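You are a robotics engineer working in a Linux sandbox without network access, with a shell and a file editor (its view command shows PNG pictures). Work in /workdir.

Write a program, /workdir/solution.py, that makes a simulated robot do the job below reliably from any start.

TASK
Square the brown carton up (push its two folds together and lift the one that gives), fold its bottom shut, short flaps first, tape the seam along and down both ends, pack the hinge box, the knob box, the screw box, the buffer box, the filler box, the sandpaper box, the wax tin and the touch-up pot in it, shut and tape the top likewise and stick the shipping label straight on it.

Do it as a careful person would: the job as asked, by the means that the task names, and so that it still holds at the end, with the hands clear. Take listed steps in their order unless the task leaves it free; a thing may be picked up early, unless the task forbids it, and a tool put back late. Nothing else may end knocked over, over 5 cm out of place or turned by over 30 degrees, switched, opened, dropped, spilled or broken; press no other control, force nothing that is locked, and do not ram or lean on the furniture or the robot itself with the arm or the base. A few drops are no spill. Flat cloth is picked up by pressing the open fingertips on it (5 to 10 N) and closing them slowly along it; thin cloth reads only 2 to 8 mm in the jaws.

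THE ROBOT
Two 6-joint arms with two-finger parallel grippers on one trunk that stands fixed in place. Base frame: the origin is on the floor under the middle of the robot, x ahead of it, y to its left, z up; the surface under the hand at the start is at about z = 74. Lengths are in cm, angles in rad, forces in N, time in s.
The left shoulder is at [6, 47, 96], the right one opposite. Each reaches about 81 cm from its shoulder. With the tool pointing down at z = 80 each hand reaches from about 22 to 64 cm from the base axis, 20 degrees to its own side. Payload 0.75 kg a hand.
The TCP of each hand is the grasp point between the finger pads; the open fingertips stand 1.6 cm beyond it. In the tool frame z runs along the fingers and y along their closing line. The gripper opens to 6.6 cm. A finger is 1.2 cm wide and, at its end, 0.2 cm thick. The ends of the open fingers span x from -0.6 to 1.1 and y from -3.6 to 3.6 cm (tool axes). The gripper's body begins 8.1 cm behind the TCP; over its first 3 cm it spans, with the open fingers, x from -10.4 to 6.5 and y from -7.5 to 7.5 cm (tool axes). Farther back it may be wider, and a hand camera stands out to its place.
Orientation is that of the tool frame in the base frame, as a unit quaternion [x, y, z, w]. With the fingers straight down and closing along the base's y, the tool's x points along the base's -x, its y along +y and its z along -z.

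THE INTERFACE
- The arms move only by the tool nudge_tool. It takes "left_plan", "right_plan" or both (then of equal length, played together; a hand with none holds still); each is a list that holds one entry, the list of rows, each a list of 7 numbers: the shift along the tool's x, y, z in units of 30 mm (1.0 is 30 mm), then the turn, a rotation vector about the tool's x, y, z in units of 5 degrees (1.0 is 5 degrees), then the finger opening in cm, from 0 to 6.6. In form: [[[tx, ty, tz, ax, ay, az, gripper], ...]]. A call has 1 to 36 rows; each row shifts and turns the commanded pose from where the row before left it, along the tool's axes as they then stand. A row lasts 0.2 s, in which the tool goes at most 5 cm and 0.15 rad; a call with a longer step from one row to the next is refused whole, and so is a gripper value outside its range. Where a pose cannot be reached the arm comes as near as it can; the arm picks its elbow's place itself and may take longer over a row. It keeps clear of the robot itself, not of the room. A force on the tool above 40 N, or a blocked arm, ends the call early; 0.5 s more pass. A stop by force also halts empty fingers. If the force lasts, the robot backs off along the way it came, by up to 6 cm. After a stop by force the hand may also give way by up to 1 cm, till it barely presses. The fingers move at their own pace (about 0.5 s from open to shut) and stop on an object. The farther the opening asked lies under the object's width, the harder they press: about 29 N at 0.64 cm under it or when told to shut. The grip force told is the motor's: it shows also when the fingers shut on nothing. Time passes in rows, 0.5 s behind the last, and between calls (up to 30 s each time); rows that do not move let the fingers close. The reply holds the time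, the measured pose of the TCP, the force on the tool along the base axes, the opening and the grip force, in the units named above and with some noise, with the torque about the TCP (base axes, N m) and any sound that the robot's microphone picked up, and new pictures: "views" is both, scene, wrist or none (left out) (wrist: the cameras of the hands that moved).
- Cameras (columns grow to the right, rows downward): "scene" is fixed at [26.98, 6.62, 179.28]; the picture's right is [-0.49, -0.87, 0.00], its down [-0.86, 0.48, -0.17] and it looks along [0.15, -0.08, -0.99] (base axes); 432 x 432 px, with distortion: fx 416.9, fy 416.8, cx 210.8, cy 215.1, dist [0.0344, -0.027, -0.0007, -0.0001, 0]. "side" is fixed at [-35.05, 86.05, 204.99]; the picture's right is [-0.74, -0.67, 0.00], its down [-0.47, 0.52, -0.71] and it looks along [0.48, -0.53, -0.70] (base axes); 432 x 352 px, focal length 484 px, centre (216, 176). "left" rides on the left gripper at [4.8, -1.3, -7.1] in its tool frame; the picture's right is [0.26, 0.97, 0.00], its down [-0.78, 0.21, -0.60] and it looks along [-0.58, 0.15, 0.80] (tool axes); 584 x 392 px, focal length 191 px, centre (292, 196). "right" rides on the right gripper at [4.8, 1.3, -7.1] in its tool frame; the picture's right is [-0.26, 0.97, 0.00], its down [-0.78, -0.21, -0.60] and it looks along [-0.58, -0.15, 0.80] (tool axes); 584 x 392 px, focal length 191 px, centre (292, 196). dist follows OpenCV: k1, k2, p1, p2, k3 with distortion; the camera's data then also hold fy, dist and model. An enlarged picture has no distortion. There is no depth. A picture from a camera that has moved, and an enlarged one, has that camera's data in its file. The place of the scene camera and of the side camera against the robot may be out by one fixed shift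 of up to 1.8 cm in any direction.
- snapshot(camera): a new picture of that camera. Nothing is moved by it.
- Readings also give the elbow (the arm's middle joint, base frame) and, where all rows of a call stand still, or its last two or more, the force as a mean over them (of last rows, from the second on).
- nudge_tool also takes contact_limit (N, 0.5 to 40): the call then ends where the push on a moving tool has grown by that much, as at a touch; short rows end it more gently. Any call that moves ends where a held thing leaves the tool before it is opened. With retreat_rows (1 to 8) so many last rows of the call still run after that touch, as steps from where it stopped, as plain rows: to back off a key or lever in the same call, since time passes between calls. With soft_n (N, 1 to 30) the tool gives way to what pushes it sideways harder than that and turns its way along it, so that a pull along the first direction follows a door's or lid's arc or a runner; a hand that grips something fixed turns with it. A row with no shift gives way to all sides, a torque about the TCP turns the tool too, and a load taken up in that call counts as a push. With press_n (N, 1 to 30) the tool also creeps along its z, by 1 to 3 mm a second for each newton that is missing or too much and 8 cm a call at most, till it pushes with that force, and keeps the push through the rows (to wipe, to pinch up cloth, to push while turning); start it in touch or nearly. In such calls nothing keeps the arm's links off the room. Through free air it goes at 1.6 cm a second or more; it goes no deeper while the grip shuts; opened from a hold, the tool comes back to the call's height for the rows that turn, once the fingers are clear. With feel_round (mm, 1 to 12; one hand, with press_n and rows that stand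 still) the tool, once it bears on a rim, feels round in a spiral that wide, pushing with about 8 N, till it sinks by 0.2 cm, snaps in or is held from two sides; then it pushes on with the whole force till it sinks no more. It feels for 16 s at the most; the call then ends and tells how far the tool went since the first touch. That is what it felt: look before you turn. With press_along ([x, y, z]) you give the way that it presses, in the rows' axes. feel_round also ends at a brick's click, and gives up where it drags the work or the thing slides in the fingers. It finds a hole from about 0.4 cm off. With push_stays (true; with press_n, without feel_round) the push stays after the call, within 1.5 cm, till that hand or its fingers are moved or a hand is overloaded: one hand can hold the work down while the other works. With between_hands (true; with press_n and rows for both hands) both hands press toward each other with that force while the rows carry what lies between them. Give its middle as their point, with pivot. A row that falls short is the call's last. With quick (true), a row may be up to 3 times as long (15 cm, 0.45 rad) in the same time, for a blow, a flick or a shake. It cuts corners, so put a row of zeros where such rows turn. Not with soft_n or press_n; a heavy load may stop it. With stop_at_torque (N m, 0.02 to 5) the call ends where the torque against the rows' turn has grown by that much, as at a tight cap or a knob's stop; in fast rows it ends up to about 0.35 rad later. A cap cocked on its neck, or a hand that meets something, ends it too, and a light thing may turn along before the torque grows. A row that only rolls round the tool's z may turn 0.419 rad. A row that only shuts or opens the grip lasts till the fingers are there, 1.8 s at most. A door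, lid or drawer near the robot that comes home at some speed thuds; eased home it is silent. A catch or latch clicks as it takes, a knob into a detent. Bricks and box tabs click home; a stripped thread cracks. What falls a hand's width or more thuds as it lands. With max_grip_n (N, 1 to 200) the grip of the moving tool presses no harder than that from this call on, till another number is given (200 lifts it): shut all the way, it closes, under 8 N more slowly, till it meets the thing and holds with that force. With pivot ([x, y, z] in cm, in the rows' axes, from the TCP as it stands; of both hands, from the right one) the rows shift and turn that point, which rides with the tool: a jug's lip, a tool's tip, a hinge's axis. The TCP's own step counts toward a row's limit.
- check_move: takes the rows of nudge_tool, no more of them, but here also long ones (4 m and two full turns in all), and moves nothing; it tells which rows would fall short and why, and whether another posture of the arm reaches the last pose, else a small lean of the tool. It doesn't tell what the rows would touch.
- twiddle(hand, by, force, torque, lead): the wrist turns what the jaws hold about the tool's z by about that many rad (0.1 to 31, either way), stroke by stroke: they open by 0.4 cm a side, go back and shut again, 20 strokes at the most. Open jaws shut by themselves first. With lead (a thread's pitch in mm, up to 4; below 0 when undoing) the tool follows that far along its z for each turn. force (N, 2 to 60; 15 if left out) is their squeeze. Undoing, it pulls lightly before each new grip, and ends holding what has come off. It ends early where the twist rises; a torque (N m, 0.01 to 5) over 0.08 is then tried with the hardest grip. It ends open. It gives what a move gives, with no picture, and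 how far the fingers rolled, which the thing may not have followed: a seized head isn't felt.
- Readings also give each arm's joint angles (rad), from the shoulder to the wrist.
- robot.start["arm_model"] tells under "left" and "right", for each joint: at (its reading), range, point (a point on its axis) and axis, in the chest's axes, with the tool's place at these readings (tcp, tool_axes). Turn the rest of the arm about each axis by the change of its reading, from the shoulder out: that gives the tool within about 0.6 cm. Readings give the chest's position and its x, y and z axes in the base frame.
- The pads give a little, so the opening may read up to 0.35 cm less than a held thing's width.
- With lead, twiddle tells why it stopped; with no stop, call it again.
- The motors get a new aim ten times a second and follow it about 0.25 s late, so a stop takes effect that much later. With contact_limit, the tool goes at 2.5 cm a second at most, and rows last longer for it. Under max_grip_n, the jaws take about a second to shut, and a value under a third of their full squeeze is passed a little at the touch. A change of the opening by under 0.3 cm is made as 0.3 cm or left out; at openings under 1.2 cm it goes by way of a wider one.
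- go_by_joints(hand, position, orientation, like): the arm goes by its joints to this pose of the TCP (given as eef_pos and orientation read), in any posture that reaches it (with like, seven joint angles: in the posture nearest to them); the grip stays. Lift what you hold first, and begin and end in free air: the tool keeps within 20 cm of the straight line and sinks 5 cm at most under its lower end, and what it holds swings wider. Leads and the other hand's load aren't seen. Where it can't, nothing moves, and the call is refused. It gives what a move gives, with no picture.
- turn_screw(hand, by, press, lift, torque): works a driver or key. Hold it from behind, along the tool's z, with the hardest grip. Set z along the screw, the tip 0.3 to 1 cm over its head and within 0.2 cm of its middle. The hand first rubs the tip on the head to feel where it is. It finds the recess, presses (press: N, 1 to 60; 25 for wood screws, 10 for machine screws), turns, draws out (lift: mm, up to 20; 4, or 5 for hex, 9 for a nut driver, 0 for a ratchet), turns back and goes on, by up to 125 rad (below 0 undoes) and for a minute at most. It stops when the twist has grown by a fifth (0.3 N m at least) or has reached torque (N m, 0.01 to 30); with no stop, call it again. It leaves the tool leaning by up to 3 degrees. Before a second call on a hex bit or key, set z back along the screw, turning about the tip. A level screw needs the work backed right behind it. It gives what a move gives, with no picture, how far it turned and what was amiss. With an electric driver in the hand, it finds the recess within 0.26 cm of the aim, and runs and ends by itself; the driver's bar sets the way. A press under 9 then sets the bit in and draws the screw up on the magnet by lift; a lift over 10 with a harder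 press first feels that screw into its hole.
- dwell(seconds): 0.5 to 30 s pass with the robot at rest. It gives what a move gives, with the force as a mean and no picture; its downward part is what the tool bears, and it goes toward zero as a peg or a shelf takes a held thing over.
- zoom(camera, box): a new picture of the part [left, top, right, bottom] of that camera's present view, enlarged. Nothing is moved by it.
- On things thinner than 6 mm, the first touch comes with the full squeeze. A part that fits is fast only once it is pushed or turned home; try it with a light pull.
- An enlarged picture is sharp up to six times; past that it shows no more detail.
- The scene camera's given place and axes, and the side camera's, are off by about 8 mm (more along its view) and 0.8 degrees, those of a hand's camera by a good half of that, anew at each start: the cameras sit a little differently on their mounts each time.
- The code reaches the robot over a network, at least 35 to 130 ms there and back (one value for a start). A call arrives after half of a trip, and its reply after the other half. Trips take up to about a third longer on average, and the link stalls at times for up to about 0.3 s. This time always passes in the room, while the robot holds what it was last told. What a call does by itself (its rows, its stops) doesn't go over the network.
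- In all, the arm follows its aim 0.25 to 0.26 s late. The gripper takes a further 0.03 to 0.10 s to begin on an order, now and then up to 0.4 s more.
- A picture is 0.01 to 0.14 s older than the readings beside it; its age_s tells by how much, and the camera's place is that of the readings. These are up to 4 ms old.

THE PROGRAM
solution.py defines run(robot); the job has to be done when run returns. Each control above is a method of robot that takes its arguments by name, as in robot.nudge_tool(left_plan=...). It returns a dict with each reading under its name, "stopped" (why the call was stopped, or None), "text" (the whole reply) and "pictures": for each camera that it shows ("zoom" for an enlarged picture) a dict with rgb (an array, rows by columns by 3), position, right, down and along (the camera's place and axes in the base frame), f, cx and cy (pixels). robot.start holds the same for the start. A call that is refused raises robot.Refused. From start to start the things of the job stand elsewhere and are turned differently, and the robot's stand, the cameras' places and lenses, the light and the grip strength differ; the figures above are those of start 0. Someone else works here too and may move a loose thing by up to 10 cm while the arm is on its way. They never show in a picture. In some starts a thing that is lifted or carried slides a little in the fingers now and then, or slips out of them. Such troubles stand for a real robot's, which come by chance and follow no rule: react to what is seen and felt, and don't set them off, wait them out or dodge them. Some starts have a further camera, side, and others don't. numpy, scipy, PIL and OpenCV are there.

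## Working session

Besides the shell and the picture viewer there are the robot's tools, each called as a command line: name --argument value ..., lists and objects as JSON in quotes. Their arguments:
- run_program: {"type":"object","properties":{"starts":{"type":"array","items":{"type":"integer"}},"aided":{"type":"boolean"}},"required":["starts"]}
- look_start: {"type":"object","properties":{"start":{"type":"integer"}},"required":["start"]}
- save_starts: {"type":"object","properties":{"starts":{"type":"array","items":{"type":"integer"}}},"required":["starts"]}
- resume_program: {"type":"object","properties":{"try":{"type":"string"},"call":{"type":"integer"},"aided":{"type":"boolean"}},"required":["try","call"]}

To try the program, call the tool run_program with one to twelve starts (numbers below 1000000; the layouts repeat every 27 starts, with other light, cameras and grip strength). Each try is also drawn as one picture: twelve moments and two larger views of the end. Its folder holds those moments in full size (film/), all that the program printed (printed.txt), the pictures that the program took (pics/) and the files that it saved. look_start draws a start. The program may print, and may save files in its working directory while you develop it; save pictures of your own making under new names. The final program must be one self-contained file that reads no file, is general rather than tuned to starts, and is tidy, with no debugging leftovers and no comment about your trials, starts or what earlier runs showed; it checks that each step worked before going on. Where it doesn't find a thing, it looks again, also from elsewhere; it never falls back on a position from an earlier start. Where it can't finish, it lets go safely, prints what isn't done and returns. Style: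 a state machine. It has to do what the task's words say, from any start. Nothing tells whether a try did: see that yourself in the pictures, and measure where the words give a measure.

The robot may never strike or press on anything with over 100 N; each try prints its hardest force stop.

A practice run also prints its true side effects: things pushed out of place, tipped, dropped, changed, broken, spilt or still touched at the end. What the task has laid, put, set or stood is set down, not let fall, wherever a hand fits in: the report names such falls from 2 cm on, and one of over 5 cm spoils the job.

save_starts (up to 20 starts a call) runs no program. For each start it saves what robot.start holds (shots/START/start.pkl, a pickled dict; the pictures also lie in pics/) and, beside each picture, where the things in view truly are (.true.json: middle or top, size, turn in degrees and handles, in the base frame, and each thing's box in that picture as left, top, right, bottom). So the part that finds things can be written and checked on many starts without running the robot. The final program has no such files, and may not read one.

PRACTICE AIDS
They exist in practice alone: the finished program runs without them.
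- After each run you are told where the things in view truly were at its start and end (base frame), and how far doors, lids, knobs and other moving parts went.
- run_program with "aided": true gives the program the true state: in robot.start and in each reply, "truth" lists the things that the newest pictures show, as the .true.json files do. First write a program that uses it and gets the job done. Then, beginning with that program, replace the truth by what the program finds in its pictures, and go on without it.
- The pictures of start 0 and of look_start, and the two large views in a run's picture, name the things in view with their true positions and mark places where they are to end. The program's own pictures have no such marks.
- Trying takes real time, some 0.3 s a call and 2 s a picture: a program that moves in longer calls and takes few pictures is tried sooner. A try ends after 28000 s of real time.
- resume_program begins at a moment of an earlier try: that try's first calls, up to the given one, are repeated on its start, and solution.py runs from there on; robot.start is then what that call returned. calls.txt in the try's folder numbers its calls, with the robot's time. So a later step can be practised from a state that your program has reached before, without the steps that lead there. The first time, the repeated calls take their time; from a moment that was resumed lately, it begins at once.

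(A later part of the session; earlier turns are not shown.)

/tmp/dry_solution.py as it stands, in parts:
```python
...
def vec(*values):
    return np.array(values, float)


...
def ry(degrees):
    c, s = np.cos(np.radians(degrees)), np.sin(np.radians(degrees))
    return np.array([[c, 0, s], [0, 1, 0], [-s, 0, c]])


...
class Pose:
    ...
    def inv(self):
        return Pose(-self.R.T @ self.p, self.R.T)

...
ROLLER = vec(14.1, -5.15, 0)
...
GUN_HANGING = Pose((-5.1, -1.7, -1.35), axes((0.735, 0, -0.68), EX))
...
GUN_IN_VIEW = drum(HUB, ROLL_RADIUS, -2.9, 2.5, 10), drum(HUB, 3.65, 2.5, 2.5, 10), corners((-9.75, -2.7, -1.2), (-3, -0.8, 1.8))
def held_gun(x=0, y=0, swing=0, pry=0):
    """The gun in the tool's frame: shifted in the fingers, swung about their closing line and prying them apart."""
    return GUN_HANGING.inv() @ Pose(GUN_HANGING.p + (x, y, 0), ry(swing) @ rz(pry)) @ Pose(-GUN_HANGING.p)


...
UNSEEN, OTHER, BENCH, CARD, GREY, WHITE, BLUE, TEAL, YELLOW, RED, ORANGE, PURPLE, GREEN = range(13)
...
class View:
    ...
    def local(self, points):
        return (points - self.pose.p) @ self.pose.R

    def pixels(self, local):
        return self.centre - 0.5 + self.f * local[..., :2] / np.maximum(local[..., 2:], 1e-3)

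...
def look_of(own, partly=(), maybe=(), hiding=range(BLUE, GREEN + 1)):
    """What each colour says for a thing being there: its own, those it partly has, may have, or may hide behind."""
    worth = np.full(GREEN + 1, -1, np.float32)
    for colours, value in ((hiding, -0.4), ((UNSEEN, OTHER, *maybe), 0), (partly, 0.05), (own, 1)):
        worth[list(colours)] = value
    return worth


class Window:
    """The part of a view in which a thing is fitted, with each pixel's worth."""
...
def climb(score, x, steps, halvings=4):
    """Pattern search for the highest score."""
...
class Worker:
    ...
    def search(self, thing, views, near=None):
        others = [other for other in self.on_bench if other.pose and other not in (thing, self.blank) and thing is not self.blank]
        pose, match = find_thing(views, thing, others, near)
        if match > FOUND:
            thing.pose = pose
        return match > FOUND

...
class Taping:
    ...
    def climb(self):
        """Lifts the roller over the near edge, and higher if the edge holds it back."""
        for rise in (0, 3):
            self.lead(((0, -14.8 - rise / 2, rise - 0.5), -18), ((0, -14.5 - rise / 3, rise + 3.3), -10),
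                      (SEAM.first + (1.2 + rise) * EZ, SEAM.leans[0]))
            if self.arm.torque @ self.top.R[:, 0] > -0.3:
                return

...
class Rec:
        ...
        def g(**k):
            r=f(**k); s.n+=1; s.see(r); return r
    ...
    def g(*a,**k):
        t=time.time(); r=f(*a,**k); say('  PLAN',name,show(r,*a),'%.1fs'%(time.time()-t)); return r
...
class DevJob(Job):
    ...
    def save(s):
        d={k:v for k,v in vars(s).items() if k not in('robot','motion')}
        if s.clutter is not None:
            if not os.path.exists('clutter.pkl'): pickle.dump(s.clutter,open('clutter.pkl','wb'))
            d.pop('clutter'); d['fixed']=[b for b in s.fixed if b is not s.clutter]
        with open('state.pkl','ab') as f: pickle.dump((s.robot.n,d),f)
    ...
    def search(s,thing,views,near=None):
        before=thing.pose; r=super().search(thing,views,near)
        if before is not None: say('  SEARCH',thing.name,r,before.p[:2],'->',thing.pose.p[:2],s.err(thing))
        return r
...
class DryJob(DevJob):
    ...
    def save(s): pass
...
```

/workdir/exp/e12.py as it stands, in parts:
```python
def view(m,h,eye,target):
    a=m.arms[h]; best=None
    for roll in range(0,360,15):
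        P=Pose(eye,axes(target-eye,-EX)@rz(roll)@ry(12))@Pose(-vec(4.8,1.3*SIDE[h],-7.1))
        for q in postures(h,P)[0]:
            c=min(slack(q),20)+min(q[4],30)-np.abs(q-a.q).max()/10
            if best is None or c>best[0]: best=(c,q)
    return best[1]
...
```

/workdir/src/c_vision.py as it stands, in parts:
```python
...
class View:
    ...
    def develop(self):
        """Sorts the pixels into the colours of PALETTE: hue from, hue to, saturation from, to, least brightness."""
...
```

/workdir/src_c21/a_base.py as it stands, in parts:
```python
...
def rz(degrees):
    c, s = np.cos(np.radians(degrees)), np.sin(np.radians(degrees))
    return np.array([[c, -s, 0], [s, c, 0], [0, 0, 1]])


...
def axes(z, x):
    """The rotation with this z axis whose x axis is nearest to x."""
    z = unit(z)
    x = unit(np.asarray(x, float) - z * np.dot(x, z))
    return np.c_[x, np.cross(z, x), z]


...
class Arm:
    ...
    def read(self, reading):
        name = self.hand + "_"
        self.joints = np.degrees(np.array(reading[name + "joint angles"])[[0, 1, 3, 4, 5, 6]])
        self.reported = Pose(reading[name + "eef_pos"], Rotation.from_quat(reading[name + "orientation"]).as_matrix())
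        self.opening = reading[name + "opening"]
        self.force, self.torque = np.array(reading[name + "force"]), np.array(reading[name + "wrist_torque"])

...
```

View /workdir/v/a.png

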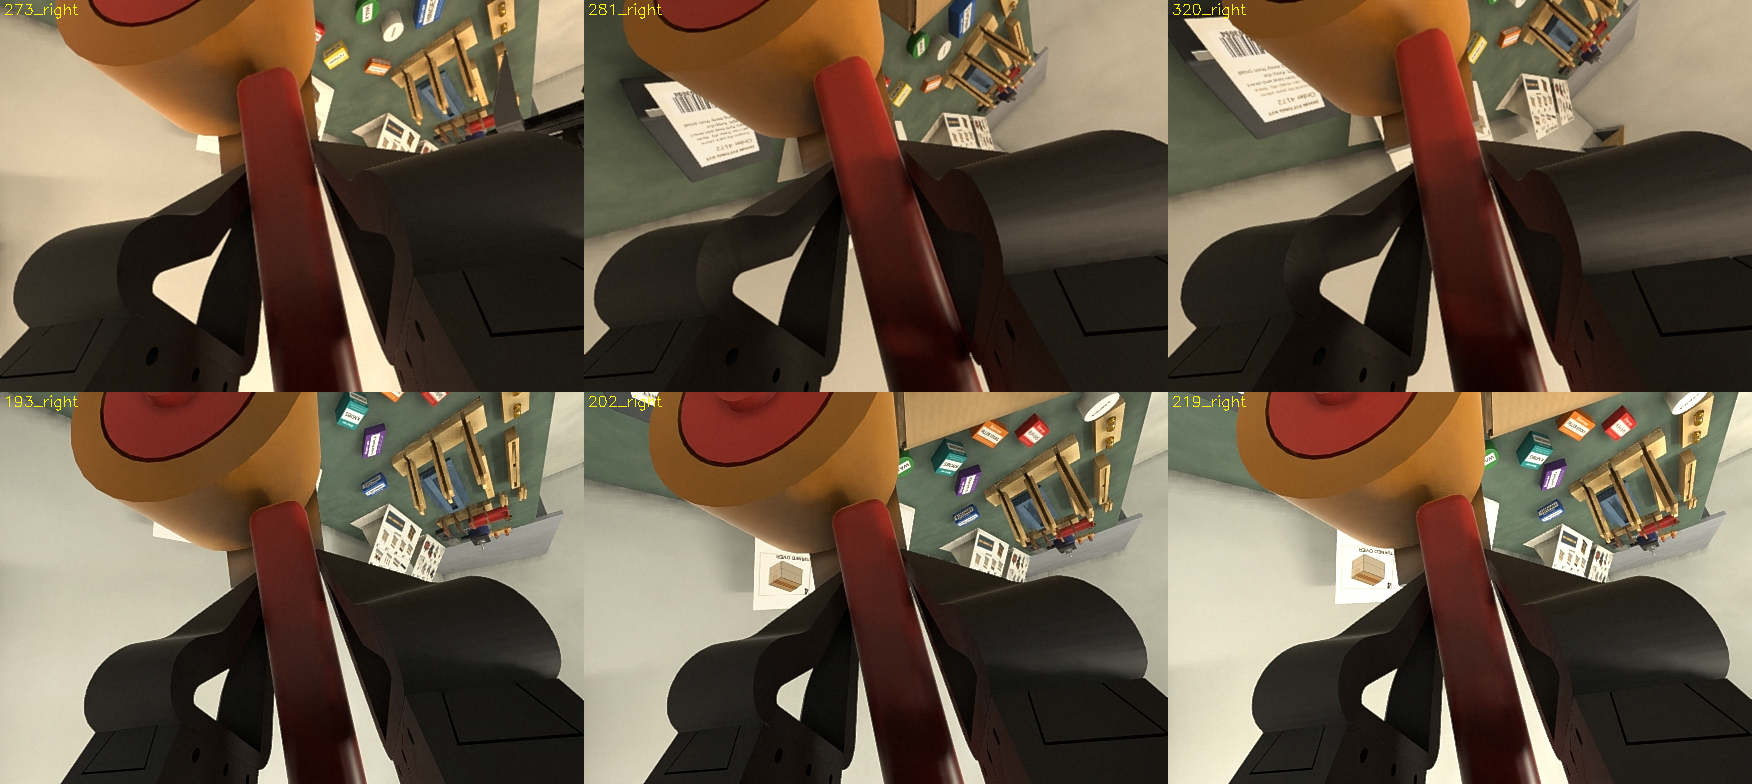

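```bash
cd /workdir && cat > t_seat.py <<'E'
import sys,os,glob,json,pickle,types,time
src=''.join(open('src/'+f).read() for f in ('a_base.py','b_shapes.py','c_vision.py','d_plan.py'))
exec(src)
m=types.ModuleType('devmod'); sys.modules['devmod']=m; vars(m).update({k:v for k,v in globals().items() if isinstance(v,type)})
np.set_printoptions(precision=1,suppress=True,linewidth=200)
from PIL import Image
rows=pickle.load(open('/tmp/tape_rows.pkl','rb'))
def guns(d):
    out=[]; f=open('runs/'+d+'/views.pkl','rb')
    while 1:
        try: t=pickle.load(f)
        except EOFError: return out
        if t[0]=='gun' and not t[3][0].any(): out.append(t)
def load(d,n):
    t=guns(d)[n-1]; v=t[2][0]; rgb=cv2.imdecode(v.rgb,1)
    P=sorted(glob.glob('runs/'+d+'/pics/*_right.png'),key=lambda p:int(os.path.basename(p).split('_')[0]))
    k=next(k for k,p in enumerate(P) if int(os.path.basename(p).split('_')[0])>=t[1] and np.array_equal(np.array(Image.open(p).convert('RGB')),rgb))
    yaw=None; c=0
    for l in open('runs/'+d+'/log.txt'):
        if 'CARTON' in l: yaw=float(re.search(r'\[(.*?)\]',l)[1].split()[2])
        if l.startswith('STATE tape'):
            c+=1
            if c==n: break
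    out=[]
    for r in rows:
        if r['d']==d and r['n']==n and r['true'][1]>-15 and (r['k']!='S' or r['cm'] in(0,6,12,18,23)):
            p=P[k+r['i']]; j=json.load(open(p[:-4]+'.json')); u=copy(v); u.rgb=np.array(Image.open(p).convert('RGB')); u.develop(); u.rgb=None
            R=rz(-yaw)@axes(np.array(j['along']),np.array(j['right']))@v.seat.R.T
            out.append((r,u,R))
    return out
if __name__=='__main__':
    S=[('098_start327',1),('098_start331',1),('098_start331',2),('098_start350',1),('095_start165',2),('093_start161',2),('095_start179',1),('098_start348',2),('098_start346',1),('098_start346',2),('098_start343',1),('098_start339',1),('098_start338',2),('098_start330',1),('095_start163',1),('095_start164',1),('095_start167',2),('095_start174',1),('095_start177',1),('093_start153',2),('093_start144',1),('093_start158',1)]
    D={}
    for s in S:
        L=load(*s); N=[x for x in L if x[0]['k']=='N']; D[s]=N[::max(1,len(N)//4)]+[x for x in L if x[0]['k']=='S'][:5]+[x for x in L if x[0]['k']=='F'][1:5:2]
    pickle.dump(D,open('/tmp/seat_data.pkl','wb')); print(sum(map(len,D.values())))
E
time python3 t_seat.py; sed -n '/^class Window/,/^def fit(/p' src/c_vision.py
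```

```text
236
class Window:
    """The part of a view in which a thing is fitted, with each pixel's worth."""

    def __init__(self, view, look, points, margin):
        self.view, self.margin = view, margin
        local = view.local(points)
        self.range = np.linalg.norm(local.mean(axis=0))
        pixels = view.pixels(np.c_[local[:, :2], np.maximum(local[:, 2], 1)])
        border = margin * view.f / max(local[:, 2].mean(), 8)
        size = view.colours.shape[::-1]
        self.low = np.clip(pixels.min(axis=0) - border, 0, size).astype(int)
        high = np.clip(pixels.max(axis=0) + border, 0, size).astype(int)
        self.worth = look[view.colours[self.low[1]:high[1], self.low[0]:high[0]]] * (local[:, 2].max() > 3)
        self.own = (self.worth == 1).sum()
        self.zoom = 1
        if self.own and max(self.worth.shape) < 110:
            self.zoom = 2
            self.worth = cv2.resize(self.worth, None, fx=2, fy=2)
        self.weight = min(1, self.range / 25) / self.zoom ** 2

    def draw(self, shapes):
        """The outline of convex shapes, each given by its corners."""
        mask = np.zeros(self.worth.shape, np.uint8)
        for shape in shapes:
            local = self.view.local(shape)
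            front = local[:, 2] > 1
            if not front.all():
                a, b = local[front][:, None], local[~front][None]
                local = np.vstack([local[front], (a + (b - a) * (1 - a[..., 2:]) / (b - a)[..., 2:]).reshape(-1, 3)])
            if len(local):
                pixels = (self.view.pixels(local) - self.low + 0.5) * self.zoom - 0.5
                cv2.fillConvexPoly(mask, cv2.convexHull(np.int32(pixels * 16)), 1, shift=4)
        return mask

    def score(self, shapes):
        mask = self.draw(shapes)
        return self.weight * cv2.mean(self.worth, mask)[0] * cv2.countNonZero(mask)

    def tally(self, shapes):
        """Inside the outline: own, alien, telling and all pixels; in a ring round it: own and telling pixels."""
        mask = self.draw(shapes)
        reach = int(self.margin / 2 * self.zoom * self.view.f / self.range)
        inside, ring = self.worth[mask > 0], self.worth[cv2.dilate(mask, np.ones((2 * reach + 1,) * 2)) > mask]
        return self.weight * vec((inside > 0.5).sum(), (inside < -0.3).sum(), (inside != 0).sum(), len(inside),
                                 (ring > 0.5).sum(), (ring != 0).sum())


def climb(score, x, steps, halvings=4):
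    """Pattern search for the highest score."""
    x, best, steps = np.array(x, float), score(x), np.diag(np.array(steps, float))
    for _ in range(halvings + 1):
        for _ in range(12):
            before = x
            for step in steps[steps.any(axis=1)]:
                for trial in (x + step, x - step):
                    value = score(trial)
                    if value > best:
                        x, best = trial, value
                        break
            if x is before:
                break
            value = score(2 * x - before)
            if value > best:
                x, best = 2 * x - before, value
        steps = steps / 2
    return best, x


def fit(views, look, model, starts, steps, margin=3.0, most=6, prior=lambda x: 0):
real	0m15.806s
user	0m13.245s
sys	0m1.219s
```

```bash
cd /workdir && cat > t_seat2.py <<'E'
from t_seat import *
import multiprocessing as mp
D=pickle.load(open('/tmp/seat_data.pkl','rb'))
def hg(x,y,swing,pry,z=0): return GUN_HANGING.inv() @ Pose(GUN_HANGING.p + (x, y, z), ry(swing) @ rz(pry)) @ Pose(-GUN_HANGING.p)
def fitv(view,last,px,py,pz,couple):
    tool=Pose(); view.pose=view.seat@view.arm.mount
    whole, red = (Window(view, look_of(colours, hiding=()), held_gun() @ np.vstack(GUN_IN_VIEW), 1) for colours in ([RED, ORANGE, CARD], [RED]))
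    def real(u): return vec(u[0],u[1],u[2]+couple*u[0],u[3],u[4])
    def score(u):
        x=real(u); roll, hub, handle = (hg(*x) @ part for part in GUN_IN_VIEW)
        return (whole.score([roll, handle]) + red.score([hub, handle])) / red.weight - px*x[0]**2-py*x[1]**2-pz*x[4]**2
    u=climb(score,last,(.5,.2,2,2,.4*(pz<1e4)),3)[1]
    return u,real(u)
def one(a):
    key,V=a; last=np.zeros(5); out=[]
    for r,v,R in D[key]:
        last,x=fitv(v,last,*V)
        e=r['true']-r['est']-R@(hg(*x)@ROLLER-held_gun(*r['seat'])@ROLLER); out.append(np.r_[e,x])
    return np.array(out)
if __name__=='__main__':
    K=list(D)
    def rep(name,E):
        bad=np.vstack(E[:8])[:,:3]; good=np.vstack(E[8:])[:,:3]
        print(name,'bad mean',bad.mean(0),'sd',bad.std(0),'max',np.abs(bad-good.mean(0)).max(0),'| good mean',good.mean(0),'sd',good.std(0),flush=True)
    np.set_printoptions(precision=2)
    rep('logged',[np.array([r['true']-r['est'] for r,v,R in D[k]]) for k in K])
    with mp.Pool(2) as P:
        for V in eval(sys.argv[1]):
            E=P.map(one,[(k,V) for k in K]); rep(V,E)
            if len(sys.argv)>2:
                for k,e in zip(K,E): print(k,' '.join('%s%g(%.1f,%.1f|%.1f)'%(r['k'],r['cm'],x[0],x[2],x[3]) for (r,_,_),x in zip(D[k],e)))
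E
time OMP_NUM_THREADS=1 python3 t_seat2.py "[(300,300,1e5,0),(0,300,1e5,0),(0,300,1e5,3),(0,300,1e5,-3),(30,300,1e5,3),(0,300,300,3)]"
```

```text
logged bad mean [ 0.8  -0.99 -1.32] sd [1.49 0.99 0.96] max [4.68 3.39 3.38] | good mean [ 0.09 -0.69 -0.18] sd [0.52 0.73 0.37]
(300, 300, 100000.0, 0) bad mean [ 0.7  -0.97 -1.29] sd [1.51 1.01 0.96] max [4.37 3.24 3.22] | good mean [ 0.03 -0.69 -0.21] sd [0.57 0.73 0.41]
(0, 300, 100000.0, 0) bad mean [ 0.68 -0.94 -1.3 ] sd [1.53 0.99 0.96] max [3.98 3.24 2.97] | good mean [ 0.04 -0.68 -0.21] sd [0.56 0.74 0.42]
(0, 300, 100000.0, 3) bad mean [ 0.75 -0.98 -1.3 ] sd [1.51 0.94 0.95] max [4.53 3.07 3.  ] | good mean [ 0.06 -0.72 -0.23] sd [0.54 0.72 0.41]
(0, 300, 100000.0, -3) bad mean [ 0.72 -0.96 -1.3 ] sd [1.49 0.91 0.91] max [4.55 2.88 3.1 ] | good mean [ 0.04 -0.67 -0.2 ] sd [0.49 0.73 0.4 ]
(30, 300, 100000.0, 3) bad mean [ 0.76 -0.99 -1.31] sd [1.5  0.94 0.94] max [4.44 3.07 3.11] | good mean [ 0.06 -0.72 -0.23] sd [0.54 0.72 0.41]
(0, 300, 300, 3) bad mean [ 0.56 -0.94 -1.38] sd [1.89 1.01 1.03] max [8.4  3.17 3.26] | good mean [-0.51 -0.72 -0.33] sd [0.75 0.68 0.36]
real	0m15.737s
user	0m28.702s
sys	0m0.173s
```

```bash
cd /workdir && cat > t_a.py <<'E'
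from t_seat2 import *
ims=[]
for key,i,f in ((('098_start331',1),2,'runs/098_start331/pics/%d_right.png'),(('098_start327',1),-6,''),(('098_start346',1),1,'')):
    r,v,R=D[key][i]; v.pose=v.seat@v.arm.mount
    pal=np.random.RandomState(3).randint(0,255,(40,3)).astype(np.uint8); pal[RED]=(255,0,0); pal[ORANGE]=(255,160,0); pal[CARD]=(170,120,60)
    im=pal[v.colours].copy(); e=r['true']-r['est']
    print(key,r['k'],r['cm'],r['seat'],e,'in gun frame',held_gun(*r['seat']).R.T@R.T@e)
    for x,c in ((r['seat'],(255,255,255)),(r['seat']+vec(2,0,4,0),(0,0,0))):
        for part in GUN_IN_VIEW:
            L=v.local(held_gun(*x)@part); px=v.pixels(L[L[:,2]>1]); cv2.polylines(im,[cv2.convexHull(np.int32(px))],True,c,1)
    ims.append(im)
Image.fromarray(np.hstack(ims)).save('v/a.png')
E
python3 t_a.py
```

```text
Traceback (most recent call last):
  File "/workdir/t_a.py", line 1, in <module>
    from t_seat2 import *
  File "/workdir/t_seat2.py", line 3, in <module>
    D=pickle.load(open('/tmp/seat_data.pkl','rb'))
AttributeError: Can't get attribute 'View' on <module '__main__' from '/workdir/t_a.py'>
```

View /workdir/v/a.png

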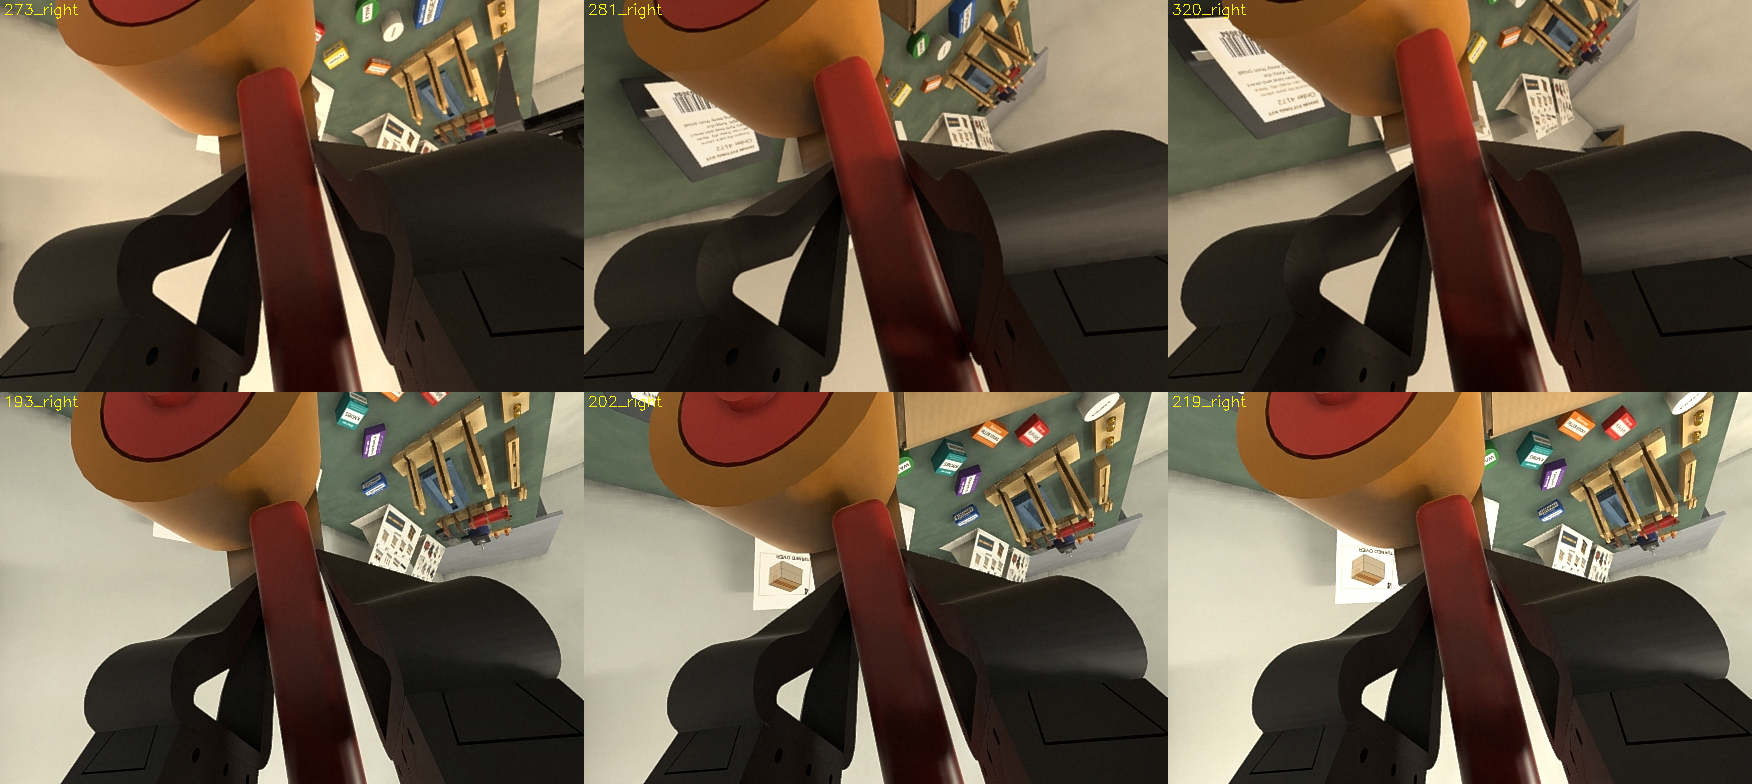

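```bash
cd /workdir && sed -i '1s/.*/from t_seat import *\nfrom t_seat2 import */' t_a.py && python3 t_a.py
```

```text
('098_start331', 1) N 0.0 [ 0.2 -0.2 -4.8 -1.5] [ 2.9 -1.7 -2.8] in gun frame [ 1.8  2.8 -2.8]
('098_start327', 1) S 6.0 [  0.6  -0.1  -1.5 -10.2] [ 2.  -2.2 -3.6] in gun frame [ 2.6  3.3 -2. ]
('098_start346', 1) N 0.0 [0.  0.1 0.2 0.5] [ 0.2 -0.9  0. ] in gun frame [-0.1  0.9 -0.2]
```

View /workdir/v/a.png

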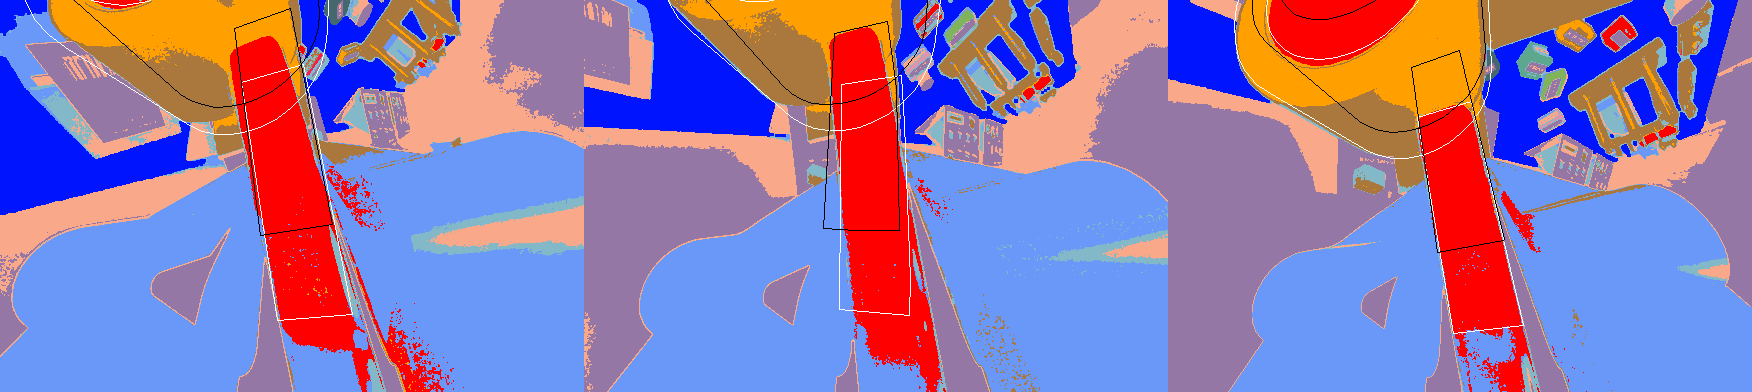

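```bash
cd /workdir; ls; wc src/*.py; cat x.py; cat mk.sh
```

```text
__pycache__
ba.py
cal.py
dr.sh
dry.py
e1.py
e2.py
e3.py
ed.py
exp
extra.pkl
far_tab.py
geo.py
h1.py
lag.py
lag2.py
lag3.py
lay.py
lg.py
lg.sh
mk.sh
p1.py
pics
rect.py
res.py
runs
shots
sm.sh
solution.py
src
src_c13
src_c16
src_c17
src_c18
src_c19
src_c21
src_c9
st.sh
start0
t2.py
t3.py
t4.py
t5.py
t_a.py
t_buf.py
t_cal.py
t_far.py
t_gun.py
t_hold.py
t_hold2.py
t_hold3.py
t_hold4.py
t_hold5.py
t_hold6.py
t_hold7.py
t_pin.py
t_reach.py
t_rect.py
t_seat.py
t_seat2.py
t_slot.py
t_sur.py
t_vis.py
t_wax.py
t_wax2.py
tl.sh
tools.py
tp.sh
tq.py
tv.py
v
x.py
x0.py
x1.py
x2.py
x3.py
   395   1906  15411 src/a_base.py
   155   1034   7249 src/b_shapes.py
   447   2714  22093 src/c_vision.py
   592   4176  29367 src/d_plan.py
   228    968  14964 src/dev.py
   972   5142  47765 src/e_job.py
    38    121   1977 src/kin.py
    31     98   1784 src/x0.py
  2858  16159 140610 total
TRUE_ROLLER=True
STOP_AT=None
CUT=1350
PATIENCE=6
#!/bin/bash
cat src/[a-e]_*.py src/dev.py "$@" > solution.py; python3 -m py_compile solution.py
```

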